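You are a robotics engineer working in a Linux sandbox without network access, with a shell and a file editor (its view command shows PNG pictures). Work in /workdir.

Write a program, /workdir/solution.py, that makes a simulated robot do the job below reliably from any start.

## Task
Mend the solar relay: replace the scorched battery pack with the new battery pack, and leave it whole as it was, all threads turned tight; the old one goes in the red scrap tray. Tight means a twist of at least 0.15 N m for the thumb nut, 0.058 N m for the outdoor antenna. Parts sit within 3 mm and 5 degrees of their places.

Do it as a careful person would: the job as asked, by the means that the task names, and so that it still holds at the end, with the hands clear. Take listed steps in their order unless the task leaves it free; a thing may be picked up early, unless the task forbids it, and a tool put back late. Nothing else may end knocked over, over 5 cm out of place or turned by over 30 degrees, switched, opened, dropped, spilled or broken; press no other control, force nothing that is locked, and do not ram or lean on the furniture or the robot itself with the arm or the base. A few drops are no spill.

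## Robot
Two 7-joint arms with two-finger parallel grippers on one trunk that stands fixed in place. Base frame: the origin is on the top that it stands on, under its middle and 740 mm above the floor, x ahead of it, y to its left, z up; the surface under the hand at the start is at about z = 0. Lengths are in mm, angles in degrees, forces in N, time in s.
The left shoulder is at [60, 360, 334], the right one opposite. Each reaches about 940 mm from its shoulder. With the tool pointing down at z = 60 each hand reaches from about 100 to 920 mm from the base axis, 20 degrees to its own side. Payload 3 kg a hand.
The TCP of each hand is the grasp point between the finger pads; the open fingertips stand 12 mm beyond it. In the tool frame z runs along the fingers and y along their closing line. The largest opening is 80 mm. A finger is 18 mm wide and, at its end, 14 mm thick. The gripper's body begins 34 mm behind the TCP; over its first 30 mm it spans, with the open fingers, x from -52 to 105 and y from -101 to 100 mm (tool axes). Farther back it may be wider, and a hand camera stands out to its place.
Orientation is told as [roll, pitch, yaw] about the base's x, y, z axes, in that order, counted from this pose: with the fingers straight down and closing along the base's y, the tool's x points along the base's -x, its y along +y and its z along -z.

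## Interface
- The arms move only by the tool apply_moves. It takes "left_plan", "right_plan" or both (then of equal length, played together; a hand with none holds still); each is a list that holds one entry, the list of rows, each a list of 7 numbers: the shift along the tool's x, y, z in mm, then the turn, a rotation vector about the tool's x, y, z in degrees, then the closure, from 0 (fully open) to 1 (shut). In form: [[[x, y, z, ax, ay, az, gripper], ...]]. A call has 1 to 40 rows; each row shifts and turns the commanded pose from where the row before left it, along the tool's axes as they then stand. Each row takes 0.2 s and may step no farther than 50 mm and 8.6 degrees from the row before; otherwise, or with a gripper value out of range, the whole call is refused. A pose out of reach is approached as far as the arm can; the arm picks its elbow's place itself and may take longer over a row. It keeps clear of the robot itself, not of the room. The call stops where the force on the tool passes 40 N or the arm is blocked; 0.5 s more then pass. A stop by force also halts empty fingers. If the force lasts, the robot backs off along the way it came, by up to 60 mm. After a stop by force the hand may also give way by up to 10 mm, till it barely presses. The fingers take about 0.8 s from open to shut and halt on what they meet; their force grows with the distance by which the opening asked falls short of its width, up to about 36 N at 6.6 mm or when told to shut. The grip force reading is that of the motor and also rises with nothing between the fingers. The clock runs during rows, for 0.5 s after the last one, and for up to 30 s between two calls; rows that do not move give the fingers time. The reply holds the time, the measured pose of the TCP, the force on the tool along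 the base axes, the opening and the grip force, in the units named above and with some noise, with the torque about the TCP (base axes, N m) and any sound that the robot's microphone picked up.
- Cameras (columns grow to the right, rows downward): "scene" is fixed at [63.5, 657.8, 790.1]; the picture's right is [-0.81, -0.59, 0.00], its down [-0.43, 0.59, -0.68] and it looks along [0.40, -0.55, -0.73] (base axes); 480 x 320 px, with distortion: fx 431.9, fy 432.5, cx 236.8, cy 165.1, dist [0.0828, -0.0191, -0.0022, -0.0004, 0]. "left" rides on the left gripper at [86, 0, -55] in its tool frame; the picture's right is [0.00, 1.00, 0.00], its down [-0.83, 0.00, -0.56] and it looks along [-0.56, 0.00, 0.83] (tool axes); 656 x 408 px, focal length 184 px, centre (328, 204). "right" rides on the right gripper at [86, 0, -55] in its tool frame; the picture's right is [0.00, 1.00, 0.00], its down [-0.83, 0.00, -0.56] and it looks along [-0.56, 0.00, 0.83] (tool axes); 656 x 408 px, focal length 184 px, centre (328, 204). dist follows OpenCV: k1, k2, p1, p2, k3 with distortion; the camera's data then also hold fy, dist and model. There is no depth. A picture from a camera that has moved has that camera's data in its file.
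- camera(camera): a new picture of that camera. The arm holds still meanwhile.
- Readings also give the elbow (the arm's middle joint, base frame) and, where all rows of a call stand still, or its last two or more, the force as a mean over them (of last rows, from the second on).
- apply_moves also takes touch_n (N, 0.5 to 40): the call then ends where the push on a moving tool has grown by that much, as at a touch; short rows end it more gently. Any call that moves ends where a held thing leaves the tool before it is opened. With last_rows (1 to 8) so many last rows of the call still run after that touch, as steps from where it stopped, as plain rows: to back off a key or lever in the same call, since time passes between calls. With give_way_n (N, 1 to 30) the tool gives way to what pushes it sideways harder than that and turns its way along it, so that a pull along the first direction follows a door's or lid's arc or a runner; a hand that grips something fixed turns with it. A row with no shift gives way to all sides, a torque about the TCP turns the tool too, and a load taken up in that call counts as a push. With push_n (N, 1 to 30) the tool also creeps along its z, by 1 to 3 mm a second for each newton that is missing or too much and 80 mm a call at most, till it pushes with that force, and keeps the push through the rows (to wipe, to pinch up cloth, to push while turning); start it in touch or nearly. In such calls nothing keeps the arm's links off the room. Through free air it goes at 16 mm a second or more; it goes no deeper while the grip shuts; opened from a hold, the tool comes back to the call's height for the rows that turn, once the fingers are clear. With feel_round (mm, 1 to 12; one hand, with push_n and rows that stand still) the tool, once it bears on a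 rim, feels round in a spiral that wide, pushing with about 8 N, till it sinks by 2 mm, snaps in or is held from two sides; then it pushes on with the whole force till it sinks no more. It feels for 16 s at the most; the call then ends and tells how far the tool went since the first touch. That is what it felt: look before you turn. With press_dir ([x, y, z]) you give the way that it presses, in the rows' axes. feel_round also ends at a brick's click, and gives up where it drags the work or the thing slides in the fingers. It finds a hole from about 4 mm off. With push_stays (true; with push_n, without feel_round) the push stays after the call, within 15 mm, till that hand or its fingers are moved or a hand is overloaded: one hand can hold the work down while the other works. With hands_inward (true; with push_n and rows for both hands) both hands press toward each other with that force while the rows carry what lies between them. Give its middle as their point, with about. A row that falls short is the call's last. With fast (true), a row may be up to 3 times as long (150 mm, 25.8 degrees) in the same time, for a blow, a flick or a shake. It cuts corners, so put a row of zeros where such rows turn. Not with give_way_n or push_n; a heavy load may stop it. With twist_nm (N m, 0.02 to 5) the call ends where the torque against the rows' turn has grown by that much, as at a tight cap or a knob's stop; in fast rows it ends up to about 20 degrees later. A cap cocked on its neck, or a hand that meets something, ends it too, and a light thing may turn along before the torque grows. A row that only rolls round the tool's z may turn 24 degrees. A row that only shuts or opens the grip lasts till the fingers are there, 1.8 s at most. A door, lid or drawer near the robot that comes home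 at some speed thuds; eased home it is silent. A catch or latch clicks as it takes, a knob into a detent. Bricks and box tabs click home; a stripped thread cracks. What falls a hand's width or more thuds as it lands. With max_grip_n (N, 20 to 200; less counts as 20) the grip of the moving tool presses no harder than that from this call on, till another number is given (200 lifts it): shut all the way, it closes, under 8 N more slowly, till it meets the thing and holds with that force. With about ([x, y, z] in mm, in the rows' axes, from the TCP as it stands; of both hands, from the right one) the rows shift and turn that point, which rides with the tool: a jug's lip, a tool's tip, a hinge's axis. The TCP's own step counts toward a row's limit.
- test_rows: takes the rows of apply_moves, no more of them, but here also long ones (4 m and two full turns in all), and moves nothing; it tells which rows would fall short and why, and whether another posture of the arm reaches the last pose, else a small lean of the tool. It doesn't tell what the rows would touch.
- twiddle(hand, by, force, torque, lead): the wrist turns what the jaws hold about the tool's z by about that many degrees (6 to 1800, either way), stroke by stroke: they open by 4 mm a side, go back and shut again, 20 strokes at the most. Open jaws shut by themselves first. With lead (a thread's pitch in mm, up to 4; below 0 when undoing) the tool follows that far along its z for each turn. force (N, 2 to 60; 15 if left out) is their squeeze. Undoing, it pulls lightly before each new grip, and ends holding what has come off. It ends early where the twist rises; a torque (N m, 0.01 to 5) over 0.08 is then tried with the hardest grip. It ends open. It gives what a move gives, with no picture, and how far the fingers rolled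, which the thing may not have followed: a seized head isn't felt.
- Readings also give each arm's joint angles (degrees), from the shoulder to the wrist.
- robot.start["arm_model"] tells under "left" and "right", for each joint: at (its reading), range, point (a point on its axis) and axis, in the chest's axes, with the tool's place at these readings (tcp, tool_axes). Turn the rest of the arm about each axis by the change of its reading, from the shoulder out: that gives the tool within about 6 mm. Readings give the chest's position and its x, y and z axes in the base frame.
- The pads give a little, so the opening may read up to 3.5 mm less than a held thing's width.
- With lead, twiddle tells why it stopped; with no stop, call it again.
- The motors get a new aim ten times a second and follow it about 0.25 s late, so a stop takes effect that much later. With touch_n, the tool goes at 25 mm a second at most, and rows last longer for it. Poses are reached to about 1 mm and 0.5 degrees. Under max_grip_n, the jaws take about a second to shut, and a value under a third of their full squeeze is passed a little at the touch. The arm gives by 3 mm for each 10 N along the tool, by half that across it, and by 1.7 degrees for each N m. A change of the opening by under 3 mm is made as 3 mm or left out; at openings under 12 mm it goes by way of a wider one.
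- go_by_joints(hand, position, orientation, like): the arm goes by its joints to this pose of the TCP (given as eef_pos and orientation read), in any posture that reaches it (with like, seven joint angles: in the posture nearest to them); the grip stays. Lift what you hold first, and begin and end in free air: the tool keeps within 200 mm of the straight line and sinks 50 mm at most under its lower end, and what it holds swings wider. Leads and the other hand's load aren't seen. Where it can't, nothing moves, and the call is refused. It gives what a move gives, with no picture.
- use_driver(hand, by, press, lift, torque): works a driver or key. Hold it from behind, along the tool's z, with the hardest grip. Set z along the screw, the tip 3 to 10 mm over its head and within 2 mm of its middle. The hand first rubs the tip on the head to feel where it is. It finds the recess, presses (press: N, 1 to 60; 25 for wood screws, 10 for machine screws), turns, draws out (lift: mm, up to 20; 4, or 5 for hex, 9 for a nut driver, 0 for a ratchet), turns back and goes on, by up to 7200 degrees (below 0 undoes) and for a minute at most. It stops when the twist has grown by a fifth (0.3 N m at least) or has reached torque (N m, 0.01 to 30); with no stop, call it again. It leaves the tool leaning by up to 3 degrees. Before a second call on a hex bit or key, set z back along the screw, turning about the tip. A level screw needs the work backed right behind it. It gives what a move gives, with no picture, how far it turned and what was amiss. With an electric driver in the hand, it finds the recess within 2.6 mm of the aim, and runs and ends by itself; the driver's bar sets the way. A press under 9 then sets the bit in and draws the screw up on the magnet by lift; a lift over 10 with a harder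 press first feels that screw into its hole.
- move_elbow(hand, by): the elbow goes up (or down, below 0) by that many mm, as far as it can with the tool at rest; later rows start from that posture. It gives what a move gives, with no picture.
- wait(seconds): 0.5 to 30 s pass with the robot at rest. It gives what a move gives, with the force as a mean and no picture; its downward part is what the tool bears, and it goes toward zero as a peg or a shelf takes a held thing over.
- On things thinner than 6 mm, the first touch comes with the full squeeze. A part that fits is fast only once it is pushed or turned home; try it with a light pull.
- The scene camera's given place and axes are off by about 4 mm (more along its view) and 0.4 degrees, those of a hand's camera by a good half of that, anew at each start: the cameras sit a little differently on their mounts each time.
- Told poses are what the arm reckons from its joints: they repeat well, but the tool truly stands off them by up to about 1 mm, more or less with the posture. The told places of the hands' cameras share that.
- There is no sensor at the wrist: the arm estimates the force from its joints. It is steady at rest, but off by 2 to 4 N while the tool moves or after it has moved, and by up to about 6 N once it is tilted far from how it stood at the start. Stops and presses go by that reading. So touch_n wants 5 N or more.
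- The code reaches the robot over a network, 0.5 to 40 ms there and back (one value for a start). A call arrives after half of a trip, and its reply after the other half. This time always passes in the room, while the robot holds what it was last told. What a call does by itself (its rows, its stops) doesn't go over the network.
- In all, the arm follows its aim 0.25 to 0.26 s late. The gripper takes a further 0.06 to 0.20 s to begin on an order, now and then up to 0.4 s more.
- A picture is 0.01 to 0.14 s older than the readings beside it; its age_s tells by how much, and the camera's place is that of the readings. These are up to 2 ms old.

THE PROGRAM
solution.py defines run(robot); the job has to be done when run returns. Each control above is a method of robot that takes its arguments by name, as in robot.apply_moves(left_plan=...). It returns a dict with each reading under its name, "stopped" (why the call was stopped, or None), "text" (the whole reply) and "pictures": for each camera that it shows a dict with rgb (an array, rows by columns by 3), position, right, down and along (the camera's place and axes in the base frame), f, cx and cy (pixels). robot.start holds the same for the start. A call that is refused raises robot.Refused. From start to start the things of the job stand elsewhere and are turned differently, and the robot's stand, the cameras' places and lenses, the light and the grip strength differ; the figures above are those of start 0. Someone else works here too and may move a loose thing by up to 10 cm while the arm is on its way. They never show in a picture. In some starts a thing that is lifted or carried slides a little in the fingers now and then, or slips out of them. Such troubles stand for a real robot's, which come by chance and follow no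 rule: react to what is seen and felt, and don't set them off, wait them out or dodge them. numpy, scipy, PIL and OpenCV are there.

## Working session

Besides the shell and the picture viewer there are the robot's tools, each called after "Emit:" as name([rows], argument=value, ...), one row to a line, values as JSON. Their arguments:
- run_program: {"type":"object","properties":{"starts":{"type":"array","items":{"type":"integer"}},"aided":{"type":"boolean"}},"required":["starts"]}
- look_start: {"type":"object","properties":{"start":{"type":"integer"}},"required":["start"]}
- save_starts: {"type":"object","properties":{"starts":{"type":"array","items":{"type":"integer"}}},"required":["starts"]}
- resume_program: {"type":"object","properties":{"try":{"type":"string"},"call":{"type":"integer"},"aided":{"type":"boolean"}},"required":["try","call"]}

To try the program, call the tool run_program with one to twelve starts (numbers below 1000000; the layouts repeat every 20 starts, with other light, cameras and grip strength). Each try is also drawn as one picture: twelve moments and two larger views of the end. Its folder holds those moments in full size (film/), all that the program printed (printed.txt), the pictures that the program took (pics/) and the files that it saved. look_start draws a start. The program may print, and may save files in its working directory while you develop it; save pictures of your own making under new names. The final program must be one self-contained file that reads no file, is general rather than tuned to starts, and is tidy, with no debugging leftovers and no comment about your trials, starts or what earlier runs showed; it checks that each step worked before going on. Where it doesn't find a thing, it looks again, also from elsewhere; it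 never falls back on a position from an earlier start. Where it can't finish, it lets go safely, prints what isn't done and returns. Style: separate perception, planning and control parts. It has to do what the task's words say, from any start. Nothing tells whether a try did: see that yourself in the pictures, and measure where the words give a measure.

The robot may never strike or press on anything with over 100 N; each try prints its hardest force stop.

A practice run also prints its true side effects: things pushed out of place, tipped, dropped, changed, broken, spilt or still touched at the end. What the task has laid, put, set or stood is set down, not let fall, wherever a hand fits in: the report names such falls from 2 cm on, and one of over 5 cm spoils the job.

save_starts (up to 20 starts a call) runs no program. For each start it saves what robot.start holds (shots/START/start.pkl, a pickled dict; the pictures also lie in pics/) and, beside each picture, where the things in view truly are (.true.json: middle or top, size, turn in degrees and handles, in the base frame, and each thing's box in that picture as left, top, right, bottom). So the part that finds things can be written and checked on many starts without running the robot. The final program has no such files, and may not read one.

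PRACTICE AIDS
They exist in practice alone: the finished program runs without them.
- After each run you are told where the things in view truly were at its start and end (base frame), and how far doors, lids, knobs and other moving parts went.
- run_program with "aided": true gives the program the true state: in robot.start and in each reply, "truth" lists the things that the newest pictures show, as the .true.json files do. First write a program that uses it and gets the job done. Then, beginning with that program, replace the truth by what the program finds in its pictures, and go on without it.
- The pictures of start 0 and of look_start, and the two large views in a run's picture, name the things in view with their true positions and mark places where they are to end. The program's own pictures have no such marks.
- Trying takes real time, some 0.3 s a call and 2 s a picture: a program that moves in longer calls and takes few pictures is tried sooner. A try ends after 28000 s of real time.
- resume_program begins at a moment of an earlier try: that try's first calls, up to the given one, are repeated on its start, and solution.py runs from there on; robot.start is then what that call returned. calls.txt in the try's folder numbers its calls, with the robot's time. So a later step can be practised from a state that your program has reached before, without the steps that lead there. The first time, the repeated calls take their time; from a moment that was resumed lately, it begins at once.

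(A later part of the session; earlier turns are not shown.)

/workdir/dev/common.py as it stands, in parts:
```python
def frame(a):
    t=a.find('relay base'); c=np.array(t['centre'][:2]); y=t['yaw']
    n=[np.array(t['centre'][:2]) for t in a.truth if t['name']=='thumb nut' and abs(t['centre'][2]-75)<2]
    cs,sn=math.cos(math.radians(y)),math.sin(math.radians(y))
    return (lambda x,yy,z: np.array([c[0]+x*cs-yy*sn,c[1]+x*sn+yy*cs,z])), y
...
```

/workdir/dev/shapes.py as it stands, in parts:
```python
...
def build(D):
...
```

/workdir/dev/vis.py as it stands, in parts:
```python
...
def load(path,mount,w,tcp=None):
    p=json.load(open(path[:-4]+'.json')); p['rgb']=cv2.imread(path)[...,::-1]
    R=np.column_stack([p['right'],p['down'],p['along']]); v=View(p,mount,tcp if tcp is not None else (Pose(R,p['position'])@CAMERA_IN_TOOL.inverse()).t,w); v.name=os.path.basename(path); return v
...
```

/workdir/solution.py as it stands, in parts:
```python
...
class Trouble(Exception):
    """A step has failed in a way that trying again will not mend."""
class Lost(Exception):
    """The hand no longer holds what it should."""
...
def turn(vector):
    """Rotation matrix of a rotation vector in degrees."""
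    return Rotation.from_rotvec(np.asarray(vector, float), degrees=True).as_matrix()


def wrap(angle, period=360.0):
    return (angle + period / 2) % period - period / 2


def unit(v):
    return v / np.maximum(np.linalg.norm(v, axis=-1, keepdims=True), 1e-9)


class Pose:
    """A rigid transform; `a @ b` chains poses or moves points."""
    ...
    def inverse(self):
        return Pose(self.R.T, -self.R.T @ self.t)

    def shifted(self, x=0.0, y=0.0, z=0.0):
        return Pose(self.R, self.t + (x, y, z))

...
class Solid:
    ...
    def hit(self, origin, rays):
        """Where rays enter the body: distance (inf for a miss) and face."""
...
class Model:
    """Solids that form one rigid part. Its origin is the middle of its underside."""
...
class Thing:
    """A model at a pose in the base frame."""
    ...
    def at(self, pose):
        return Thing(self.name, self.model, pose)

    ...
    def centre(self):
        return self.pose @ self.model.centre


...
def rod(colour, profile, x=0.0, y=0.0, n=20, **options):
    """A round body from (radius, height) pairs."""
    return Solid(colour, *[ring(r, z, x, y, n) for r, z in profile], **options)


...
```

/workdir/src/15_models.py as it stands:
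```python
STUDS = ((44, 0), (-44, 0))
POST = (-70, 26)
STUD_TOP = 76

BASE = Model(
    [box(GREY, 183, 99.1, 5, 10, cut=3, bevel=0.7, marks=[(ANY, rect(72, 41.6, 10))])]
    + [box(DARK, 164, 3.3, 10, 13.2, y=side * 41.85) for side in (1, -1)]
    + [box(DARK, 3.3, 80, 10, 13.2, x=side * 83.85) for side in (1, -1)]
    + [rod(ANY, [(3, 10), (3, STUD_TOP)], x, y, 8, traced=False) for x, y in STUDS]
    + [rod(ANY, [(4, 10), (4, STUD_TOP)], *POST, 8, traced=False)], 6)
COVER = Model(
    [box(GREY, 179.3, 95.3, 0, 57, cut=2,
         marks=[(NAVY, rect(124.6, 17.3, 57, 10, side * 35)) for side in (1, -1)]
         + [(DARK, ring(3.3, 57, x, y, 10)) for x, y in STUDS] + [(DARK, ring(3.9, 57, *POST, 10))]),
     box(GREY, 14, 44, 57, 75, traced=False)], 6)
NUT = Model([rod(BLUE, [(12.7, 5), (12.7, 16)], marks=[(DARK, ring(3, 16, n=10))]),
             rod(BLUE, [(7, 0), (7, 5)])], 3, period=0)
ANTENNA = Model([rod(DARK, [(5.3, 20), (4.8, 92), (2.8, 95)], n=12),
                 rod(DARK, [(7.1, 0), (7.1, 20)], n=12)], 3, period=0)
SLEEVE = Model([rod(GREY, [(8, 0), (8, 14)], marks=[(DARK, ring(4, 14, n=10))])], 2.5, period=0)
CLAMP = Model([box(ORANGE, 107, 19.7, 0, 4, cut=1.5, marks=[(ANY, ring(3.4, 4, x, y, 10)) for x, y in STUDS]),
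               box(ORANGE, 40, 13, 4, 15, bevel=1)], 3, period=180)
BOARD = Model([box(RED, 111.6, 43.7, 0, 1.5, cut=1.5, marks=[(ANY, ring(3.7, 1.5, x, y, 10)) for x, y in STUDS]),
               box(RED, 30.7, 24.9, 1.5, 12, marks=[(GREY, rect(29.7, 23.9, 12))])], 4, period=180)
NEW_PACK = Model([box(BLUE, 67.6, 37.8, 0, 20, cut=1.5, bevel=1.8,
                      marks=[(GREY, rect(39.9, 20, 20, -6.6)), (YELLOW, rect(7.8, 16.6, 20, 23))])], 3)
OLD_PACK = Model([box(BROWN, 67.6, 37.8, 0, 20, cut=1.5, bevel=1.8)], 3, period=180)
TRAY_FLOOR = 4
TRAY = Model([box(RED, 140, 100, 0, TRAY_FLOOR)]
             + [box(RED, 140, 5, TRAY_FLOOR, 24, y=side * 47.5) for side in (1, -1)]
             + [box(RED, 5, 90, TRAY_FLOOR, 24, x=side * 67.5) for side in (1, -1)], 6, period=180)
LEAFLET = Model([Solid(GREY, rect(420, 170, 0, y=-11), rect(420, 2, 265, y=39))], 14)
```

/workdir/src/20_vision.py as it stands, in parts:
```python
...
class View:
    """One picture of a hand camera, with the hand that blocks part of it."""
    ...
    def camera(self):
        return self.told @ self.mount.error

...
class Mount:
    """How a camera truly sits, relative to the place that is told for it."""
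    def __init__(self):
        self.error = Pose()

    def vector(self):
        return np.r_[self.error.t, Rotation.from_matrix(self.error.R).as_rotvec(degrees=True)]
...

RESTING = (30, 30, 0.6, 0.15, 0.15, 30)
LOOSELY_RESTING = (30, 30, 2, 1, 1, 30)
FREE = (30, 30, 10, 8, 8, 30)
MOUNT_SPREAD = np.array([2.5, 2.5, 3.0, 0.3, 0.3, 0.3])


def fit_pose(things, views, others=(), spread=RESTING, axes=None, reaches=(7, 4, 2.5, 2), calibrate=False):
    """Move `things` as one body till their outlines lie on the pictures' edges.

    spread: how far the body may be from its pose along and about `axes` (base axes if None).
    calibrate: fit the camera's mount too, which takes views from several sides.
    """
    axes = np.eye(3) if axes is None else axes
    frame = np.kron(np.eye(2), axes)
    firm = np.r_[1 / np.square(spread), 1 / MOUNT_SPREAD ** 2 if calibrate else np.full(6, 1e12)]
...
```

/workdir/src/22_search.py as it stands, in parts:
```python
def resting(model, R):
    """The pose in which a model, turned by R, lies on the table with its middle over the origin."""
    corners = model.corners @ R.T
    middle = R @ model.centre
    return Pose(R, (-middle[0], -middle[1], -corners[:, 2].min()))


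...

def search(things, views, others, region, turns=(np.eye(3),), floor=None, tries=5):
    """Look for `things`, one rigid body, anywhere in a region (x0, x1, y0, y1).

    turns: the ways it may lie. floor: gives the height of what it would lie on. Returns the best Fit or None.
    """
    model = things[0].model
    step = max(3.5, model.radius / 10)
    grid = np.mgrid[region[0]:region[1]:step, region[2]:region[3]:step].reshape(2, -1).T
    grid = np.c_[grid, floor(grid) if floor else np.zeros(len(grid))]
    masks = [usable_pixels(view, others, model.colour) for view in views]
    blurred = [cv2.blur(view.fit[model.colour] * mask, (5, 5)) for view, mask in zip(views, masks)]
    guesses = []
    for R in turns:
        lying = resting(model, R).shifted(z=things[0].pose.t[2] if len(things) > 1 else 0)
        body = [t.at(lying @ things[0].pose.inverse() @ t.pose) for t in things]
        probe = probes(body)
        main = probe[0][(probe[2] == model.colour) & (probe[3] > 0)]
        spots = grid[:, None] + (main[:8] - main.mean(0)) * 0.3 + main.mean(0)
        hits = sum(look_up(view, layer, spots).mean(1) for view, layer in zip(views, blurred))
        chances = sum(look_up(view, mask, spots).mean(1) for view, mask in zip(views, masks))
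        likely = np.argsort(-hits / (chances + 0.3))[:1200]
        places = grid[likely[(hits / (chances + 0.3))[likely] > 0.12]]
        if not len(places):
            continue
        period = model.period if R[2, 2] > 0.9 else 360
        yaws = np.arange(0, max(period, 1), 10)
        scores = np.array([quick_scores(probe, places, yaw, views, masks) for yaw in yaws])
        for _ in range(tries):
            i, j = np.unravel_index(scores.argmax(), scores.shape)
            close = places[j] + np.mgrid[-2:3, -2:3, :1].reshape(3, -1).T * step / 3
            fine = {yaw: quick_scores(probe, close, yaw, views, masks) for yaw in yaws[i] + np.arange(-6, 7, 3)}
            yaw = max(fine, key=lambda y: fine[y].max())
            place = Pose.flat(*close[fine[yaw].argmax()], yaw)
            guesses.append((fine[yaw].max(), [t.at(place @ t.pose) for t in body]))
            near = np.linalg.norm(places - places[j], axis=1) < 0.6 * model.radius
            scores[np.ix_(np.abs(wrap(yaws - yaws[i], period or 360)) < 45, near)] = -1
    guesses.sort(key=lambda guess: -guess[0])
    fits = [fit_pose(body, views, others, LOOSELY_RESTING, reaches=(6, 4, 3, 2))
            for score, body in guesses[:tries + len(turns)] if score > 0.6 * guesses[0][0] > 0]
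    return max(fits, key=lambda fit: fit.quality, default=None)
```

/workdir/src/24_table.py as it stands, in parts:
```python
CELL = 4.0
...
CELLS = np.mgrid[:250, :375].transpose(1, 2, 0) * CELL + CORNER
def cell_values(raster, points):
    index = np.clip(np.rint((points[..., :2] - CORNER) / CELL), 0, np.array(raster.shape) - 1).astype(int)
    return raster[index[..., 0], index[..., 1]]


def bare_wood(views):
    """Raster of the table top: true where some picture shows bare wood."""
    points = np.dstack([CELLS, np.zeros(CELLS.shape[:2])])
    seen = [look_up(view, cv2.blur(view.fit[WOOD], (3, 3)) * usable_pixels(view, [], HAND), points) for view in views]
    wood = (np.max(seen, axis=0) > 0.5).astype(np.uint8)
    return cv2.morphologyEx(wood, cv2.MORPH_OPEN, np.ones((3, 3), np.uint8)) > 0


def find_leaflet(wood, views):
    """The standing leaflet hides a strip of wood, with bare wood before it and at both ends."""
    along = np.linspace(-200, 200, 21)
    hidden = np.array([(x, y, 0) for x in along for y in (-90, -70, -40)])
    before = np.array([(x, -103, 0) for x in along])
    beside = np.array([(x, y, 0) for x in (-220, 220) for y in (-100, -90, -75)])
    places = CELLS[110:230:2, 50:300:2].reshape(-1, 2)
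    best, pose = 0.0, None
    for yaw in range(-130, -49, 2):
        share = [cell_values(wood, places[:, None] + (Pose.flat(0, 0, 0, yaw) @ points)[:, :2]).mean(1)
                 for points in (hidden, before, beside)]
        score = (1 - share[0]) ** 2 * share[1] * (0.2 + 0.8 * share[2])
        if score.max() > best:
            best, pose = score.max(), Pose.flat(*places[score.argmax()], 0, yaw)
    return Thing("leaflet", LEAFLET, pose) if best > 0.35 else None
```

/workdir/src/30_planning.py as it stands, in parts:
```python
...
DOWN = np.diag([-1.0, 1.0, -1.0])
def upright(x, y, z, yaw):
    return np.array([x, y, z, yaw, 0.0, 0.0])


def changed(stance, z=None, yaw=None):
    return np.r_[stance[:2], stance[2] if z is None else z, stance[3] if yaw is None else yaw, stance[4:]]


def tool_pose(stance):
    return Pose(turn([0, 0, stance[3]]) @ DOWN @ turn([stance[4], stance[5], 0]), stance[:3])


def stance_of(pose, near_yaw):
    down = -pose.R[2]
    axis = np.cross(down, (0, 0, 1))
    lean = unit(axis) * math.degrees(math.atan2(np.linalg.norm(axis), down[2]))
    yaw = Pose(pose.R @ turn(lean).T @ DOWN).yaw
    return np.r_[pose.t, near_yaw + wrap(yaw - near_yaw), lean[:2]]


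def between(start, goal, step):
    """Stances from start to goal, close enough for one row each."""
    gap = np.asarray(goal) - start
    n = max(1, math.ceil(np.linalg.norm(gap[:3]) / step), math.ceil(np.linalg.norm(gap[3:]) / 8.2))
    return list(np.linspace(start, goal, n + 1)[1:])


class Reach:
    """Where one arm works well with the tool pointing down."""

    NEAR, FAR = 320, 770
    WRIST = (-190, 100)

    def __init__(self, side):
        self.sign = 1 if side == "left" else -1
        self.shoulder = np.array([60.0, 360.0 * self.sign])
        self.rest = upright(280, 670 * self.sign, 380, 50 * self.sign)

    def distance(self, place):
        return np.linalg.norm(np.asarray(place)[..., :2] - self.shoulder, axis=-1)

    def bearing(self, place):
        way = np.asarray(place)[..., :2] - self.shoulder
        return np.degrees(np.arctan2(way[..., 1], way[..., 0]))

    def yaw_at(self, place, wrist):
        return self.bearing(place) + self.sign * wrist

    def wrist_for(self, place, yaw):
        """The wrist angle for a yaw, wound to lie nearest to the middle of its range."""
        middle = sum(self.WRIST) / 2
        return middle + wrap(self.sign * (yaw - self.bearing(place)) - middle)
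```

```bash
cd /workdir && grep -h -E "REL" runs/019_start0/*.txt | cut -c1-260 | head -20; ls runs/018_start0; grep -h -E "TWIST|tz|   T " runs/018_start0/printed.txt runs/018_start0/log.txt 2>/dev/null | cut -c1-120 | awk '!/relay base/ || NR>0' | tail -75
```

```text
   REL antenna 120.0 relay [373.0, 83.0] -167.0 14.8 []
   REL antenna 1.0 relay [373.0, 83.0] -167.0 29.4 ['fingers rolled: 115.0', 'stopped: the twist at the wrist rose to the torque asked for']
   REL antenna 121.0 relay [373.0, 83.0] -167.0 35.4 []
   REL antenna -5.0 relay [373.0, 82.0] -167.0 50.5 ['fingers rolled: 115.0', 'stopped: the twist at the wrist rose to the torque asked for']
   REL antenna 115.0 relay [373.0, 82.0] -167.0 57.1 []
   REL antenna -2.0 relay [373.0, 82.0] -167.0 73.0 ['fingers rolled: 121.0', 'stopped: the twist at the wrist rose to the torque asked for']
   REL antenna 117.0 relay [374.0, 81.0] -166.0 78.8 []
   REL antenna -8.0 relay [374.0, 81.0] -167.0 94.2 ['fingers rolled: 114.0', 'stopped: the twist at the wrist rose to the torque asked for']
   REL nut 121.0 relay [373.0, 82.0] -168.0 107.2 []
   REL nut -7.0 relay [374.0, 81.0] -168.0 124.1 ['fingers rolled: 125.0', 'stopped: the twist at the wrist rose to the torque asked for']
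   REL nut 112.0 relay [373.0, 81.0] -167.0 130.8 []
   REL nut -16.0 relay [374.0, 80.0] -167.0 146.4 ['fingers rolled: 114.0', 'stopped: the twist at the wrist rose to the torque asked for']
   REL nut 104.0 relay [373.0, 80.0] -167.0 153.2 []
   REL nut -16.0 relay [373.0, 80.0] -166.0 168.8 ['fingers rolled: 114.0', 'stopped: the twist at the wrist rose to the torque asked for']
   REL nut 105.0 relay [372.0, 80.0] -166.0 175.0 []
   REL nut -18.0 relay [372.0, 80.0] -167.0 190.7 ['fingers rolled: 114.0', 'stopped: the twist at the wrist rose to the torque asked for']
calls.txt
film
film.png
log.txt
pics
printed.txt
solution.py
     T antenna ([446.0, 74.0, 115.0], 174.0, 0)
     T relay base ([373.0, 86.0, 38.0], -169.0, 0)
   tz [-0.04, -0.04, 0.0]
   tz [0.02, 0.03, 0.05]
   tz [-0.02, -0.01, -0.01]
   TWIST 0.06 0.047
     T antenna ([446.0, 73.0, 115.0], 173.0, 0)
     T relay base ([373.0, 86.0, 38.0], -169.0, 0)
   tz [-0.04, -0.03, -0.04]
   tz [0.03, 0.02, 0.01]
   tz [0.01, 0.01, 0.01]
   TWIST 0.057 0.01
     T antenna ([446.0, 74.0, 115.0], 173.0, 0)
     T relay base ([373.0, 86.0, 38.0], -169.0, 0)
     T antenna ([447.0, 74.0, 115.0], 173.0, 0)
     T relay base ([373.0, 86.0, 38.0], -169.0, 0)
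     T antenna ([447.0, 74.0, 115.0], 173.0, 0)
     T relay base ([373.0, 86.0, 38.0], -169.0, 0)
     T nut ([329.0, 77.0, 76.0], 112.0, 0)
     T nut ([330.0, 77.0, 76.0], 37.0, 0)
     T nut ([330.0, 77.0, 77.0], -35.0, 0)
     T nut ([329.0, 77.0, 78.0], -111.0, 0)
     T nut ([330.0, 77.0, 79.0], 176.0, 0)
     T nut ([329.0, 77.0, 80.0], 107.0, 0)
     T nut ([329.0, 77.0, 80.0], 37.0, 0)
     T nut ([329.0, 78.0, 81.0], -35.0, 0)
     T nut ([329.0, 78.0, 82.0], -103.0, 0)
     T nut ([330.0, 78.0, 85.0], -103.0, 0)
     T nut ([330.0, 78.0, 88.0], -103.0, 0)
     T nut ([330.0, 78.0, 92.0], -103.0, 0)
     T nut ([330.0, 78.0, 101.0], -103.0, 0)
     T nut ([330.0, 78.0, 102.0], -103.0, 0)
     T nut ([329.0, 77.0, 81.0], -103.0, 0)
     T nut ([329.0, 77.0, 80.0], -27.0, 0)
     T relay base ([372.0, 86.0, 38.0], -168.0, 0)
     T nut ([329.0, 77.0, 79.0], 50.0, 0)
     T relay base ([372.0, 86.0, 38.0], -168.0, 0)
     T nut ([329.0, 77.0, 79.0], 132.0, 0)
     T relay base ([372.0, 86.0, 38.0], -168.0, 0)
     T nut ([329.0, 77.0, 78.0], -157.0, 0)
     T relay base ([372.0, 86.0, 38.0], -168.0, 0)
     T nut ([329.0, 77.0, 77.0], -87.0, 0)
     T relay base ([372.0, 86.0, 38.0], -168.0, 0)
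     T nut ([329.0, 77.0, 76.0], -16.0, 0)
     T relay base ([372.0, 86.0, 38.0], -168.0, 0)
     T nut ([329.0, 77.0, 75.0], 59.0, 0)
     T relay base ([372.0, 86.0, 38.0], -168.0, 0)
     T nut ([328.0, 78.0, 75.0], -134.0, 0)
     T relay base ([372.0, 85.0, 38.0], -171.0, 0)
     T nut ([331.0, 76.0, 75.0], -148.0, 0)
     T relay base ([375.0, 75.0, 38.0], 179.0, 0)
     T nut ([306.0, 138.0, 75.0], -134.0, 0)
     T relay base ([348.0, 149.0, 38.0], -165.0, 0)
   tz [0.02, 0.02, 0.02]
   tz [0.01, 0.0, 0.01]
   tz [0.0, 0.01, 0.01]
   TWIST -0.013 0.0
     T nut ([306.0, 138.0, 75.0], -134.0, 0)
     T relay base ([348.0, 149.0, 38.0], -165.0, 0)
   tz [0.01, 0.01, 0.0]
   tz [0.07, 0.07, 0.05]
   tz [0.05, 0.04, 0.06]
   TWIST 0.057 0.013
     T nut ([315.0, 136.0, 75.0], -136.0, 0)
     T relay base ([358.0, 146.0, 38.0], -167.0, 0)
   tz [0.07, 0.06, 0.05]
   tz [-0.07, -0.07, -0.06]
   tz [-0.07, -0.07, -0.07]
   TWIST -0.127 0.003
     T nut ([315.0, 136.0, 75.0], -136.0, 0)
     T relay base ([358.0, 146.0, 38.0], -167.0, 0)
     T nut ([315.0, 136.0, 75.0], -136.0, 0)
     T relay base ([358.0, 146.0, 38.0], -167.0, 0)
     T nut ([315.0, 136.0, 75.0], -136.0, 0)
     T relay base ([358.0, 146.0, 38.0], -167.0, 0)
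```

```bash
cd /workdir && python3 - <<'EOF'
s=open('src/20_vision.py').read()
s=s.replace('RESTING = (30, 30, 0.6, 0.15, 0.15, 30)','RESTING = (30, 30, 0.02, 0.02, 0.02, 30)')
s=s.replace('MOUNT_SPREAD = np.array([2.5, 2.5, 3.0, 0.3, 0.3, 0.3])','MOUNT_SPREAD = np.array([2.5, 2.5, 3.5, 0.2, 0.2, 0.2])')
s=s.replace("LOOSELY_RESTING = (30, 30, 2, 1, 1, 30)\nFREE = (30, 30, 10, 8, 8, 30)","LOOSE = (30, 30, 3, 2, 2, 30)\nFREE = (30, 30, 10, 8, 8, 30)\nIN_HAND = (4, 0.6, 4, 1, 4, 1.5)")
s=s.replace('''        self.error = Pose()

    def vector''','''        self.error, self.known = Pose(), False

    def vector''')
open('src/20_vision.py','w').write(s)
s=open('src/22_search.py').read()
s=s.replace('''def search(things, views, others, region, turns=(np.eye(3),), floor=None, tries=5):
    """Look for `things`, one rigid body, anywhere in a region (x0, x1, y0, y1).

    turns: the ways it may lie. floor: gives the height of what it would lie on. Returns the best Fit or None.
    """
    model = things[0].model
    step = max(3.5, model.radius / 10)
    grid = np.mgrid[region[0]:region[1]:step, region[2]:region[3]:step].reshape(2, -1).T
''','''def search(things, views, others, middle, span, ways=None, floor=None, tries=5):
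    """Look for `things`, one rigid body, up to `span` from a place. Returns the fits, the best first.

    ways: poses in which it may lie, if not as now. floor: gives the height of what it would lie on.
    """
    model = things[0].model
    step = max(3.5, model.radius / 10)
    grid = np.mgrid[-span:span:step, -span:span:step].reshape(2, -1).T + middle[:2]
''')
s=s.replace('''    for R in turns:
        lying = resting(model, R).shifted(z=things[0].pose.t[2] if len(things) > 1 else 0)
''','''    ways = ways or [Pose.flat(0, 0, things[0].pose.t[2])]
    for lying in ways:
''').replace("if R[2, 2] > 0.9","if abs(lying.R[2, 2]) > 0.9")
s=s.replace('''    fits = [fit_pose(body, views, others, LOOSELY_RESTING, reaches=(6, 4, 3, 2))
            for score, body in guesses[:tries + len(turns)] if score > 0.6 * guesses[0][0] > 0]
    return max(fits, key=lambda fit: fit.quality, default=None)
''','''    fits = [fit_pose(body, views, others, reaches=(6, 4, 3, 2))
            for score, body in guesses[:tries + len(ways)] if score > 0.6 * guesses[0][0] > 0]
    return sorted(fits, key=lambda fit: -fit.quality)
''')
open('src/22_search.py','w').write(s)
EOF
cat > src/17_parts.py <<'EOF'
class Part(Thing):
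    """A part of the relay: its slot there, where it is now and how it is gripped.

    height: of the grip over its underside. opening: of the jaws on the way to it. width: that they read on it.
    yaws: of the tool against the part's x axis. turns, torque: of its thread, if it has one.
    """

    def __init__(self, name, model, slot, height, opening, width, yaws=ALL_ROUND, turns=0, torque=0.0):
        super().__init__(name, model, Pose())
        self.slot, self.where = Pose.flat(*slot), "relay"
        self.height, self.opening, self.width, self.yaws = height, opening, width, yaws
        self.turns, self.torque = turns, torque


def relay_parts():
    """The parts in the order in which they come off, and the new pack last."""
    return [Part("antenna", ANTENNA, (*POST, 67), 71, 22, 9.6, turns=3, torque=0.09),
            *[Part("thumb nut", NUT, (*stud, 67), 14.5, 32, 24.4, turns=6, torque=0.2) for stud in STUDS],
            Part("cover", COVER, (0, 0, 10), 71, 32, 13.9, (90, 270)),
            Part("board", BOARD, (0, 0, 48), 15.3, 42, 22.9, (0, 180)),
            *[Part("sleeve", SLEEVE, (*stud, 34), 14.5, 28, 15.1, (0, 180)) for stud in STUDS],
            Part("clamp", CLAMP, (0, 0, 30), 17.3, 28, 13.0, (0, 180)),
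            Part("old pack", OLD_PACK, (0, 0, 10), 23.4, 54, 37.4, (0, 180)),
            Part("new pack", NEW_PACK, (0, 0, 10), 23.4, 54, 37.4, (0, 180))]


EOF
sed -i 's/^STUD_TOP = 76/STUD_TOP = 76\nALL_ROUND = tuple(range(0, 360, 15))/' src/15_models.py
cat > src/26_scene.py <<'EOF'
FOUND = 0.3


class Scene:
    """What is believed to be where; pictures keep it up to date."""

    def __init__(self):
        self.wood = self.leaflet = None
        self.base, self.tray = Thing("relay", BASE, Pose()), Thing("tray", TRAY, Pose())
        self.parts = relay_parts()
        self.old_pack, self.new_pack = self.parts[-2:]
        self.new_pack.where = "table"
        self.place_relay(Pose())

    def relay(self):
        """The base with the parts on it, the one that shows most first."""
        fitted = [part for part in self.parts if part.where == "relay"]
        return sorted([self.base, *fitted], key=lambda thing: thing.model is not COVER)

    def things(self, *without):
        everything = [self.leaflet, self.tray, self.base, *[part for part in self.parts if part.where]]
        return [thing for thing in everything if thing not in without]

    def place_relay(self, pose):
        self.base.pose = Pose.flat(*pose.t[:2], 0, pose.yaw)
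        for part in self.parts:
            if part.where == "relay":
                part.pose = self.base.pose @ part.slot

    def survey(self, views):
        """Find everything in pictures of the whole table. False if something is missing."""
        self.wood = bare_wood(views)
        self.leaflet = find_leaflet(self.wood)
        if self.leaflet is None:
            return False
        known = [self.leaflet]
        for body in (self.relay(), [self.tray], [self.new_pack]):
            fits = search(body, views, known, np.array([400, 50]), 520)
            log("survey", body[0].name, [round(f.quality, 2) for f in fits])  # DEV
            if not fits or fits[0].quality < 0.15:
                return False
            for thing in body:
                thing.pose = fits[0].move @ thing.pose
            known += body
        return True

    def calibrate(self, views):
        """Fit a camera's mount and the relay's pose together."""
        relay = self.relay()
        fit = fit_pose(relay, views, self.things(*relay), reaches=(9, 7, 5, 4, 3, 2, 2), calibrate=True)
        log("calibrate", fit.quality, views[0].mount.vector())  # DEV
        views[0].mount.known = fit.quality > 0.55
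        if views[0].mount.known:
            self.place_relay(fit.move @ self.base.pose)
        return views[0].mount.known

    def follow(self, thing, view, span=130):
        """Bring a resting thing's pose up to date, searching if it has been moved. False if it isn't seen."""
        body = self.relay() if thing in self.relay() else [thing]
        others = self.things(*body)
        fit = fit_pose(body, [view], others)
        if fit.quality < 0.5 and span:
            log("  weak", thing.name, fit.quality)  # DEV
            fit = max([fit, *search(body, [view], others, body[0].pose.t, span)], key=lambda f: f.quality)
        report("follow", body[0].name, fit, body[0])  # DEV
        if fit.quality < FOUND:
            return False
        if self.base in body:
            self.place_relay(fit.move @ self.base.pose)
        else:
            turned = thing.pose.yaw + wrap(fit.move.yaw, thing.model.period) if thing.model.period else thing.pose.yaw
            thing.pose = Pose.flat(*fit.pose.t[:2], thing.pose.t[2], turned)
        return True

    def follow_held(self, part, view):
        """Measure how a part sits in the fingers. False if it isn't seen there."""
        others, axes = self.things(part), view.hand.pose.R
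        fit = fit_pose([part], [view], others, IN_HAND, axes)
        if fit.quality < 0.55:
            log("  weak held", part.name, fit.quality)  # DEV
            starts = [part.at(part.pose.shifted(*axes @ (x, 0, z))) for x in (-6, 0, 6) for z in (0, 5, 10)]
            fit = max([fit, *[fit_pose([start], [view], others, IN_HAND, axes) for start in starts]],
                      key=lambda f: f.quality)
        report("held", part.name, fit, part)  # DEV
        if fit.quality < FOUND:
            return False
        part.pose = fit.pose
        return True

    def is_seated(self, part, view):
        fit = fit_pose([part], [view], self.things(part), LOOSE)
        report("seated", part.name, fit, part)  # DEV
        turned = abs(fit.move.yaw) if part.model.period else 0
        return (fit.quality > FOUND and np.linalg.norm(fit.pose.t - part.pose.t) < 2.5
                and max(turned, fit.pose.tilt) < 4)

    def relay_is_flat(self, view):
        relay = self.relay()
        fit = fit_pose(relay, [view], self.things(*relay), LOOSE)
        report("flat", relay[0].name, fit, relay[0])  # DEV
        return fit.quality > FOUND and fit.pose.tilt < 1.5 and fit.pose.t[2] - relay[0].pose.t[2] < 2


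EOF
sed -i 's/def find_leaflet(wood, views):/def find_leaflet(wood):/' src/24_table.py
python3 - <<'EOF'
s=open('/workdir/src/30_planning.py').read()
i=s.index('class Reach:')
s=s[:i]+'''class Reach:
    """Where one arm works well with the tool pointing down."""

    NEAR, FAR, CAMERA_NEAR = 285, 788, 228
    WRIST = (-190, 100)

    def __init__(self, side):
        self.sign = 1 if side == "left" else -1
        self.shoulder = np.array([60.0, 360.0 * self.sign])
        self.rest = upright(280, 670 * self.sign, 380, 50 * self.sign)

    def distance(self, place):
        return np.linalg.norm(np.asarray(place)[..., :2] - self.shoulder, axis=-1)

    def bearing(self, place):
        way = np.asarray(place)[..., :2] - self.shoulder
        return np.degrees(np.arctan2(way[..., 1], way[..., 0]))

    def place_at(self, distance, bearing):
        return self.shoulder + distance * np.array([math.cos(math.radians(bearing)), math.sin(math.radians(bearing))])

    def yaw_at(self, place, wrist):
        return self.bearing(place) + self.sign * wrist

    def wrist(self, stance):
        return self.sign * (stance[3] - self.bearing(stance))

    def stance_for(self, tool):
        """The stance for a pose of the tool, with the wrist wound to lie nearest to the middle of its range."""
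        return stance_of(tool, self.yaw_at(tool.t, sum(self.WRIST) / 2))

    def allows(self, stance):
        return (self.NEAR <= self.distance(stance) <= self.FAR and self.WRIST[0] <= self.wrist(stance) <= self.WRIST[1]
                and self.distance(tool_pose(stance) @ (113, 0, -50)) >= self.CAMERA_NEAR)

    def nearest(self, place, margin=90):
        """The place nearest to the given one where the wrist may turn all round."""
        return self.place_at(np.clip(self.distance(place), self.NEAR + margin, self.FAR - margin), self.bearing(place))


def slab(x0, x1, y0, y1, z):
    x, y = np.meshgrid(np.linspace(x0, x1, math.ceil((x1 - x0) / 9) + 1),
                       np.linspace(y0, y1, math.ceil(abs(y1 - y0) / 9) + 1))
    return np.c_[x.ravel(), y.ravel(), np.full(x.size, z)]


def hand_points(opening):
    """Points on the underside of gripper, camera and fingers, in the tool frame."""
    slabs = [slab(-32, 32, -102, 102, -34), slab(-53, -32, -17, 17, -44), slab(32, 114, -35, 35, -46)]
    for side in (1, -1):
        slabs += [slab(-9, 9, side * opening / 2, side * (opening / 2 + outer), z)
                  for outer, z in ((14, 12), (21, -6), (40, -20))]
    return np.vstack(slabs)


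def footprint(model):
    """Points that cover a model's underside."""
    low, high = model.corners.min(0), model.corners.max(0)
    return slab(low[0], high[0], low[1], high[1], low[2])


FIXTURES = [Thing("robot", Model([rod(ANY, [(radius, 0), (radius, 900)], traced=False)]), Pose.flat(x, y))
            for x, y, radius in ((0, 0, 55), (60, 360, 85), (60, -360, 85))]


class Heights:
    """How high the things stand over each cell of the table, a little oversize."""

    def __init__(self, things):
        self.raster = np.zeros(CELLS.shape[:2], np.float32)
        for thing in [*things, *FIXTURES]:
            self._add(thing, 22 if thing.model is LEAFLET else 4)
        self.raster[(CELLS[..., 1] < -520) | (CELLS[..., 0] > 800)] = 320

    def _add(self, thing, margin):
        near = np.linalg.norm(CELLS - thing.centre[:2], axis=-1) < thing.model.radius + CELL
        sky = np.r_[thing.centre[:2], 1e5]
        rays = unit(np.c_[CELLS[near], np.zeros(near.sum())] - sky)
        reach = np.min([solid.hit(thing.pose.inverse() @ sky, rays @ thing.pose.R)[0]
                        for solid in thing.model.solids], axis=0)
        layer = np.zeros_like(self.raster)
        layer[near] = np.maximum(sky[2] + reach * rays[:, 2] + 3, 0)
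        size = 2 * round(margin / CELL) + 1
        layer = cv2.dilate(layer, cv2.getStructuringElement(cv2.MORPH_ELLIPSE, (size + 2, size + 2)))
        self.raster = np.maximum(self.raster, layer)

    def slack(self, stance, points):
        """By how much points that ride with the tool clear what is under them."""
        points = tool_pose(stance) @ points
        return float((points[:, 2] - cell_values(self.raster, points)).min())


def route(reach, start, goal, heights, points, margin, floor):
    """Stances from start to goal that swing round the shoulder, no higher than needed and no lower than floor."""
    ends = np.array([[reach.distance(s), reach.bearing(s), *s[2:]] for s in (start, goal)])
    length = np.linalg.norm(goal[:2] - start[:2])
    n = max(1, math.ceil(length / 32), math.ceil(np.linalg.norm(goal[3:] - start[3:]) / 8.1))
    path = [np.r_[reach.place_at(*row[:2]), row[2:]] for row in np.linspace(*ends, 3 * n + 1)]
    need = np.array([stance[2] - heights.slack(stance, points) + margin for stance in path])
    need = np.array([need[max(0, i - 4):i + 5].max() for i in range(0, len(need), 3)])
    need = np.minimum(np.maximum.accumulate(need), np.maximum.accumulate(need[::-1])[::-1])
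    gone = np.arange(n + 1) * 25
    z = np.max([need, np.full(n + 1, floor), start[2] - gone, goal[2] - gone[::-1]], axis=0)
    corners = [start, *[changed(stance, z=height) for stance, height in zip(path[::3], z)], goal]
    return [stance for a, b in zip(corners, corners[1:]) if np.abs(b - a).max() > 0.01 for stance in between(a, b, 45)]


class Move:
    """A way to take a part from where it is to a pose."""

    def __init__(self, reach, pick, target, goal):
        self.reach, self.pick, self.target, self.goal = reach, pick, target, goal


class Planner:
    """Chooses grips and places for one part in the scene as it stands."""

    def __init__(self, scene, part):
        self.scene, self.part = scene, part
        self.everything = Heights(scene.things(part))
        self.round_relay = Heights(scene.things(part, *scene.relay()))
        self.round_tray = Heights(scene.things(part, scene.tray))
        self.points = hand_points(part.opening)
        self.spots = None

    def stance(self, reach, tool, where):
        """The stance for a pose of the tool at the part, or None if it is out of reach or not clear."""
        stance = reach.stance_for(tool)
        heights = self.round_relay if where == "relay" else self.everything
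        return stance if reach.allows(stance) and heights.slack(stance, self.points) > 0 else None

    def variants(self, pose, where):
        """The poses of a round part that are as good as this one."""
        if self.part.model.period:
            return [pose]
        return [pose @ Pose.flat(0, 0, 0, yaw) for yaw in (self.part.yaws if where == "relay" else ALL_ROUND)]

    def picks(self, reach, pose, where):
        """Feasible grips on the part at a pose, as the stance and the part's pose in the tool frame."""
        yaws = self.part.yaws if self.part.model.period else [0]
        grips = [Pose.flat(0, 0, self.part.height, yaw) @ Pose(DOWN) for yaw in yaws]
        options = [(self.stance(reach, variant @ grip, where), grip.inverse())
                   for variant in self.variants(pose, where) for grip in grips]
        return [option for option in options if option[0] is not None]

    def targets(self, goal):
        """Poses at which the part may end, the best first."""
        if goal == "relay":
            return [self.scene.base.pose @ self.part.slot]
        if goal == "tray":
            return [self.scene.tray.pose @ Pose.flat(x, 0, TRAY_FLOOR, yaw)
                    for x in (0, -22, 22) for yaw in (0, 180, 90, 270) if not (x and yaw % 180)]
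        if self.spots is None:
            self.spots = self.free_spots()
        return self.spots

    def free_spots(self):
        """Poses on bare wood that leave room for the hand wherever it has yet to work."""
        scene, part = self.scene, self.part
        free = scene.wood & (self.everything.raster == 0)
        room = cv2.distanceTransform(free.astype(np.uint8), cv2.DIST_L2, 5) * CELL
        tall = part.model.height > 40
        keep_off = [(scene.base.pose @ (*stud, 0), 125) for stud in STUDS] if tall else []
        keep_off += [(scene.tray.centre, 125)] if tall else []
        keep_off += [(other.centre, 125 if tall else other.opening / 2 + 35) for other in scene.parts
                     if other is not part and other.where == "table" and (other is scene.new_pack or not tall)]
        for place, radius in keep_off:
            room[np.linalg.norm(CELLS - place[:2], axis=-1) < radius - 15] = 0
        places = CELLS[::4, ::4][room[::4, ::4] > 15]
        spots = []
        for yaw in range(0, 360 if part.model.period else 1, 20):
            outline_ = (Pose.flat(0, 0, 0, yaw) @ footprint(part.model))[:, :2]
            least = cell_values(room, places[:, None] + outline_).min(1)
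            cost = np.linalg.norm(places - scene.base.centre[:2], axis=1) + 2 * np.maximum(0, 35 - least)
            cost += 0.7 * abs(wrap(yaw - part.pose.yaw)) * bool(part.model.period)
            spots += [(c, *place, yaw) for c, place in zip(cost[least > 15], places[least > 15])]
        return [Pose.flat(x, y, 0, yaw) for _, x, y, yaw in sorted(spots)[:1500]]

    def places(self, reach, held, target, goal):
        """Feasible stances that bring a part, held like this, to a target."""
        stances = [self.stance(reach, variant @ held.inverse(), goal) for variant in self.variants(target, goal)]
        return [stance for stance in stances if stance is not None]

    def direct(self, reach, pose, where, goal, start, accept=lambda target: True):
        """One arm's way from a pose to the goal, or None."""
        def awkward(option):
            return abs(reach.wrist(option[0]) + 45) + 0.3 * abs(reach.wrist(option[0]) - reach.wrist(start))

        picks = sorted(self.picks(reach, pose, where), key=awkward)
        for pick in picks if self.part.model.period else picks[:1]:
            for target in self.targets(goal):
                if (reach.NEAR < reach.distance(target.t) < reach.FAR and self.places(reach, pick[1], target, goal)
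                        and accept(target)):
                    return Move(reach, pick, target, goal)
        return None

    def next_move(self, goal, main, helper, start):
        """The next move toward the goal: straight there, or to a spot from which that can be done."""
        def last_move(pose, where):
            moves = (self.direct(reach, pose, where, goal, start) for reach in [main, helper][:1 + (goal == "tray")]
                     if reach is main or where != "relay")
            return next(filter(None, moves), None)

        def well_placed(target):
            return all(r.NEAR + 30 < r.distance(target.t) < r.FAR - 30 for r in (main, helper)) and last_move(target, "table")

        pose, where = self.part.pose, self.part.where
        move = last_move(pose, where)
        for reach in [main, helper][:1 + (where != "relay")]:
            move = move or self.direct(reach, pose, where, "table", start, well_placed)
        return move


'''
open('/workdir/src/30_planning.py','w').write(s)
EOF
cat > src/40_control.py <<'EOF'
# =============================================================================
# Control
# =============================================================================

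PITCH = 1.0


class Arm:
    """One arm. It keeps the commanded pose, to which the rows are relative."""

    def __init__(self, robot, side):
        self.robot, self.side, self.reply = robot, side, robot.start
        self.reach, self.mount = Reach(side), Mount()
        self.opening = self.width
        self._take_measured(self.reach.yaw_at(self.read("eef_pos"), self.read("joint angles")[6]))

    def read(self, name):
        return self.reply[f"{self.side}_{name}"]

    @property
    def measured(self):
        R = Rotation.from_euler("xyz", self.read("orientation"), degrees=True).as_matrix()
        return Pose(R @ DOWN, self.read("eef_pos"))

    @property
    def width(self):
        return self.read("grip_width")

    def look(self):
        picture = self.robot.camera(camera=self.side)["pictures"][self.side]
        return View(picture, self.mount, self.measured.t, self.width)

    def _take_measured(self, near_yaw):
        self.commanded = self.measured
        self.stance = stance_of(self.commanded, near_yaw)

    def _row(self, stance):
        goal, R = tool_pose(stance), self.commanded.R
        shift = np.round(R.T @ (goal.t - self.commanded.t), 1)
        spin = np.round(Rotation.from_matrix(R.T @ goal.R).as_rotvec(degrees=True), 2)
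        if abs(spin[2]) > 8.5:
            shift[:2] = spin[:2] = 0
        self.commanded, self.stance = self.commanded @ Pose(turn(spin), shift), np.array(stance, float)
        return [*map(float, shift), *map(float, spin), float(np.clip(1 - self.opening / 80, 0, 1))]

    def _resume(self, stances):
        """After a stop, take up the commanded pose where the arm has got to."""
        if "row's line" in self.reply["stopped"]:
            way = unit(stances[-1][:3] - stances[0][:3])
            self.stance = np.r_[stances[0][:3] + way * ((self.measured.t - stances[0][:3]) @ way), stances[-1][3:]]
            self.commanded = tool_pose(self.stance)
        else:
            wound = self.reach.yaw_at(self.measured.t, self.read("joint angles")[6])
            self._take_measured(np.clip(wound, *sorted((stances[0][3], stances[-1][3]))))

    def play(self, stances, **guards):
        """Pass through the stances, one row each. True if a stop ended the move early."""
        for first in range(0, len(stances), 40):
            part = [self.stance, *stances[first:first + 40]]
            rows = [self._row(stance) for stance in part[1:]]
            self.reply = self.robot.apply_moves(**{f"{self.side}_plan": [rows]}, **guards)
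            if self.reply["stopped"]:
                self._resume(part)
                if "left the tool" in self.reply["stopped"]:
                    raise Lost()
                return True
        return False

    def travel(self, stances):
        """Follow a way through free air and come to rest at its end."""
        goal = stances[-1] if stances else self.stance
        if self.play([*stances, goal]) or np.linalg.norm(self.measured.t - goal[:3]) > 6:
            raise Trouble(f"the {self.side} arm cannot get where it should")

    def move(self, goal, step=40.0):
        self.travel(between(self.stance, goal, step))

    def rise(self, z, step=20.0):
        if z > self.stance[2]:
            self.move(changed(self.stance, z=z), step)

    def feel_down(self, legs, force):
        """Go down by legs of (height, step) till the push grows by `force`. True on a touch."""
        stances = [self.stance]
        for z, step in legs:
            if z < stances[-1][2]:
                stances += between(stances[-1], changed(self.stance, z=z), step)
        return self.play(stances[1:], touch_n=force)

    def grip(self, opening):
        self.opening = opening
        self.play([self.stance])

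    def roll(self, angle, pitch=0.0, step=23.0, **guards):
        """Turn about the tool's axis, clockwise from above, sinking by `pitch` a turn. True if stopped."""
        goal = changed(self.stance, z=self.stance[2] - pitch * angle / 360, yaw=self.stance[3] - angle)
        return self.play(list(np.linspace(self.stance, goal, math.ceil(abs(angle) / step) + 1)[1:]), **guards)

    def turn_about(self, axis, angle):
        """Screw the tool clockwise about an upright axis that need not be its own."""
        start, first = self.stance, Pose.flat(*axis[:2]).inverse() @ tool_pose(self.stance)
        self.play([stance_of(Pose.flat(*axis[:2], -PITCH * a / 360, -a) @ first, start[3] - a)
                   for a in np.linspace(0, angle, math.ceil(abs(angle) / 8) + 1)[1:]])

    def wind(self, angle, sweep, opening, **guards):
        """Turn a threaded part by regripped strokes between two yaws; it ends gripped. True if stopped."""
        first, last = sweep[::-1] if angle > 0 else sweep
        while abs(angle) > 1:
            if abs(last - self.stance[3]) < min(abs(angle), 40):
                self.grip(opening)
                self.roll(self.stance[3] - first)
            if self.opening:
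                self.grip(0)
            stroke = math.copysign(min(abs(angle), abs(last - self.stance[3])), angle)
            if self.roll(stroke, PITCH, **guards):
                return True
            angle -= stroke
        return False

    def twiddle(self, angle, torque):
        """Screw on gently. True if the twist has risen to the torque; the jaws end open."""
        self.reply = self.robot.twiddle(hand=self.side, by=angle, force=15, torque=torque, lead=PITCH)
        self._take_measured(self.stance[3])
        self.opening = self.width
        return "rose to the torque" in self.reply["text"]


EOF
cat > src/50_job.py <<'EOF'
# =============================================================================
# Job
# =============================================================================

LOOKOUTS = [[(400, -120, 340, -55), (400, 0, 340, 0), (400, 150, 340, 80), (330, 0, 340, 190)],
            [(460, 200, 330, 140), (300, 180, 330, 30), (330, -60, 330, -40), (480, -200, 330, 110)]]


class Retry(Exception):
    """The part is not where it was thought to be; its move has to be planned anew."""


class Job:
    def __init__(self, robot):
        self.arms = [Arm(robot, "left"), Arm(robot, "right")]
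        self.arm = self.main = self.helper = None
        self.scene = Scene()
        self.load = self.held = None

    # ----- getting about -----

    def look(self):
        if self.load:
            self.load.pose = self.arm.measured @ self.held
        view = self.arm.look()
        snapshot(self, view)  # DEV
        return view

    def go(self, goal, clearance=0.0):
        """Travel to a stance, or as far above it as the things under the hand demand."""
        arm, heights = self.arm, Heights(self.scene.things(self.load))
        points, floor = hand_points(max(arm.width, arm.opening)), min(130, max(arm.stance[2], goal[2]))
        if self.load:
            points, floor = np.vstack([points, self.held @ footprint(self.load.model)]), self.load.height + 28
        goal = changed(goal, z=goal[2] + max(0, clearance - heights.slack(goal, points)))
        arm.travel(route(arm.reach, arm.stance, goal, heights, points, 10, floor))

    def use(self, arm):
        """Let this arm work and the other rest."""
        if arm is not self.arm:
            self.go(self.arm.reach.rest)
            self.arm = arm
        if not arm.mount.known:
            self.calibrate()

    def survey(self):
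        left, self.arm = self.arms
        for arm in self.arms:
            arm.rise(360, 40)
        left.move(left.reach.rest)
        views = []
        for lookouts in LOOKOUTS:
            for lookout in lookouts:
                self.arm.move(upright(*lookout))
                views.append(self.look())
            if self.scene.survey(views):
                return
        raise Trouble("relay, new pack, tray and leaflet were not all found")

    def choose_arms(self):
        def drawback(arm):
            relay, *others = [arm.reach.distance(t.centre) for t in (self.scene.base, self.scene.new_pack, self.scene.tray)]
            return (max(0, 400 - relay, relay - 680) / 10 + abs(relay - 520) / 500
                    + sum(not arm.reach.NEAR + 15 < distance < arm.reach.FAR - 15 for distance in others))

        self.main, self.helper = sorted(self.arms, key=drawback)

    def calibrate(self):
        """Look at the relay from all sides to learn how the camera sits."""
        reach = self.arm.reach
        for _ in range(2):
            place, views = reach.nearest(self.scene.base.centre), []
            wrists = sorted((-180, -90, 0, 90), reverse=bool(reach.wrist(self.arm.stance) > -45))
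            for wrist, z in zip(wrists, (300, 205, 300, 205)):
                self.go(upright(*place, z, reach.yaw_at(place, wrist)), 25)
                views.append(self.look())
            if self.scene.calibrate(views):
                return
            self.arm.mount.error = Pose()
            self.scene.follow(self.scene.base, views[2])
        raise Trouble("the relay does not look as it should")

    def find(self, thing):
        """Look for a resting thing from higher up and from several sides."""
        reach = self.arm.reach
        place = reach.nearest(thing.centre)
        for wrist in sorted((-165, -45, 75), key=lambda w: abs(w - reach.wrist(self.arm.stance))):
            self.go(upright(*place, 220, reach.yaw_at(place, wrist)), 25)
            if self.scene.follow(thing, self.look(), 200):
                return
        raise Trouble(f"the {thing.name} is not to be found")

    def see(self, thing):
        """Take a picture and update a thing from it; if it has gone from its place, plan anew."""
        before, view = thing.pose, self.look()
        if not self.scene.follow(thing, view):
            self.find(thing)
            raise Retry()
        if np.linalg.norm(thing.pose.t - before.t) > 12 or abs(wrap(thing.pose.yaw - before.yaw)) > 12:
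            raise Retry()
        return view

    # ----- taking -----

    def pick(self, part, move):
        arm = self.arm
        stance, held = move.pick
        on_part = part.pose.inverse() @ tool_pose(stance)
        if part.where == "relay" and part.turns:
            stance = changed(stance, yaw=self.sweep(part, stance)[0])
            on_part = part.pose.inverse() @ tool_pose(stance)
        arm.opening = part.opening
        self.go(changed(stance, z=stance[2] + 45), 15)
        top = arm.stance[2]
        self.see(part)
        stance = stance_of(part.pose @ on_part, stance[3])
        arm.move(changed(stance, z=top))
        before = part.pose
        blocked = arm.feel_down([(stance[2], 5)], 7) and arm.measured.t[2] > stance[2] + 1.5
        if blocked or not self.scene.follow(part, self.look(), 0) or np.linalg.norm(part.pose.t - before.t) > 2.5:
            arm.rise(top)
            raise Retry()
        arm.grip(0)
        if abs(arm.width - part.width) > 2.5:
            arm.grip(part.opening)
            arm.rise(top)
            raise Retry()
        fitted = part.where == "relay"
        if fitted and part.turns:
            self.unscrew(part)
        self.load, self.held, part.where = part, held, "hand"
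        if fitted:
            arm.rise(STUD_TOP + part.height + 12, 12)

    def sweep(self, part, stance):
        """The widest span of yaws through which the hand can turn at a stance."""
        reach, planner = self.arm.reach, Planner(self.scene, part)
        runs = [[]]
        for yaw in sorted(reach.yaw_at(stance, wrist) for wrist in np.linspace(reach.WRIST[0] + 3, reach.WRIST[1] - 3, 30)):
            if planner.stance(reach, tool_pose(changed(stance, yaw=yaw)), "relay") is None:
                runs.append([])
            else:
                runs[-1].append(yaw)
        run_ = max(runs, key=len)
        if len(run_) < 7:
            raise Trouble(f"there is no room to turn the {part.name}")
        return run_[0], run_[-1]

    def unscrew(self, part):
        """Turn the gripped part off its thread, and see that the relay stays behind when it is raised."""
        arm, scene = self.arm, self.scene
        sweep = self.sweep(part, arm.stance)
        yaw = scene.base.pose.yaw
        arm.roll(-25, PITCH, 5)
        if not scene.follow(scene.base, self.look()) or abs(wrap(scene.base.pose.yaw - yaw)) > 12:
            raise Trouble(f"the relay turns along with the {part.name}")
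        angle = 360 * part.turns * 1.03 + 130
        for _ in range(3):
            arm.wind(-angle, sweep, part.opening)
            low = arm.stance
            arm.rise(low[2] + 6, 2)
            part.where = None
            flat = scene.relay_is_flat(self.look())
            part.where = "relay"
            if flat:
                return
            arm.move(low, 2)
            angle = 360
        raise Trouble(f"the {part.name} does not come off")

    # ----- putting -----

    def stance_at(self, part, target, goal):
        """The stance nearest to the present one that brings the held part to its target."""
        reach = self.arm.reach
        stances = Planner(self.scene, part).places(reach, self.held, target, goal)
        if not stances:
            raise Retry()
        wrist = reach.wrist(self.arm.stance)
        if goal == "relay" and part.turns:
            wrist = -45 + 60 * reach.sign
        return min(stances, key=lambda stance: abs(reach.wrist(stance) - wrist))

    def check_hold(self, view):
        if abs(self.arm.width - self.load.width) > 3 or not self.scene.follow_held(self.load, view):
            raise Lost()
        self.held = view.hand.pose.inverse() @ self.load.pose
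        log("   in hand", self.held.t, stance_of(self.held.inverse(), 0)[3:])  # DEV

    def let_go(self, part, pose, where):
        part.pose, part.where, self.load = pose, where, None
        self.arm.grip(part.opening)

    def lay(self, part, move):
        """Set the held part down on the table or in the tray."""
        arm, target = self.arm, move.target
        self.go(self.stance_at(part, target, move.goal), 25)
        top, view = arm.stance[2], self.look()
        self.check_hold(view)
        if move.goal == "tray":
            in_tray = self.scene.tray.pose.inverse() @ target
            if not self.scene.follow(self.scene.tray, view):
                raise Trouble("the tray is not where it was")
            target = self.scene.tray.pose @ in_tray
        stance = self.stance_at(part, target, move.goal)
        arm.move(changed(stance, z=top))
        touched = arm.feel_down([(stance[2] + 6, 5), (stance[2] - 6, 1.5)], 5)
        log("   touch", touched, arm.measured.t[2] - stance[2])  # DEV
        self.let_go(part, target, move.goal)
        arm.rise(target.t[2] + part.model.height + 35)
        self.see(part)

    def fit(self, part):
        """Put the held part into its slot in the relay."""
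        arm, scene = self.arm, self.scene
        stance = self.stance_at(part, scene.base.pose @ part.slot, "relay")
        over = STUD_TOP + 12 - part.slot.t[2]
        self.go(changed(stance, z=stance[2] + over))
        for _ in range(4):
            view = self.look()
            self.check_hold(view)
            if not scene.follow(scene.base, view):
                raise Trouble("the relay is not where it was")
            stance = self.stance_at(part, scene.base.pose @ part.slot, "relay")
            arm.move(changed(stance, z=stance[2] + over - 6))
            seat = stance[2] + part.turns * PITCH
            entry = stance[2] + over - 12
            if part.model is COVER:
                entry = stance[2] + 10
            legs = [(entry + 4, 5), (max(entry - 4, seat + 5), 2), (seat + 5, 5), (seat - 5, 1.5)]
            touched = arm.feel_down(legs, 5 if part.turns else 6)
            gap = arm.measured.t[2] - seat
            log("   touch", touched, gap, arm.measured.t - stance[:3])  # DEV
            if touched and gap < 2.2:
                break
            arm.rise(stance[2] + over, 8)
        else:
            raise Trouble(f"the {part.name} does not go in")
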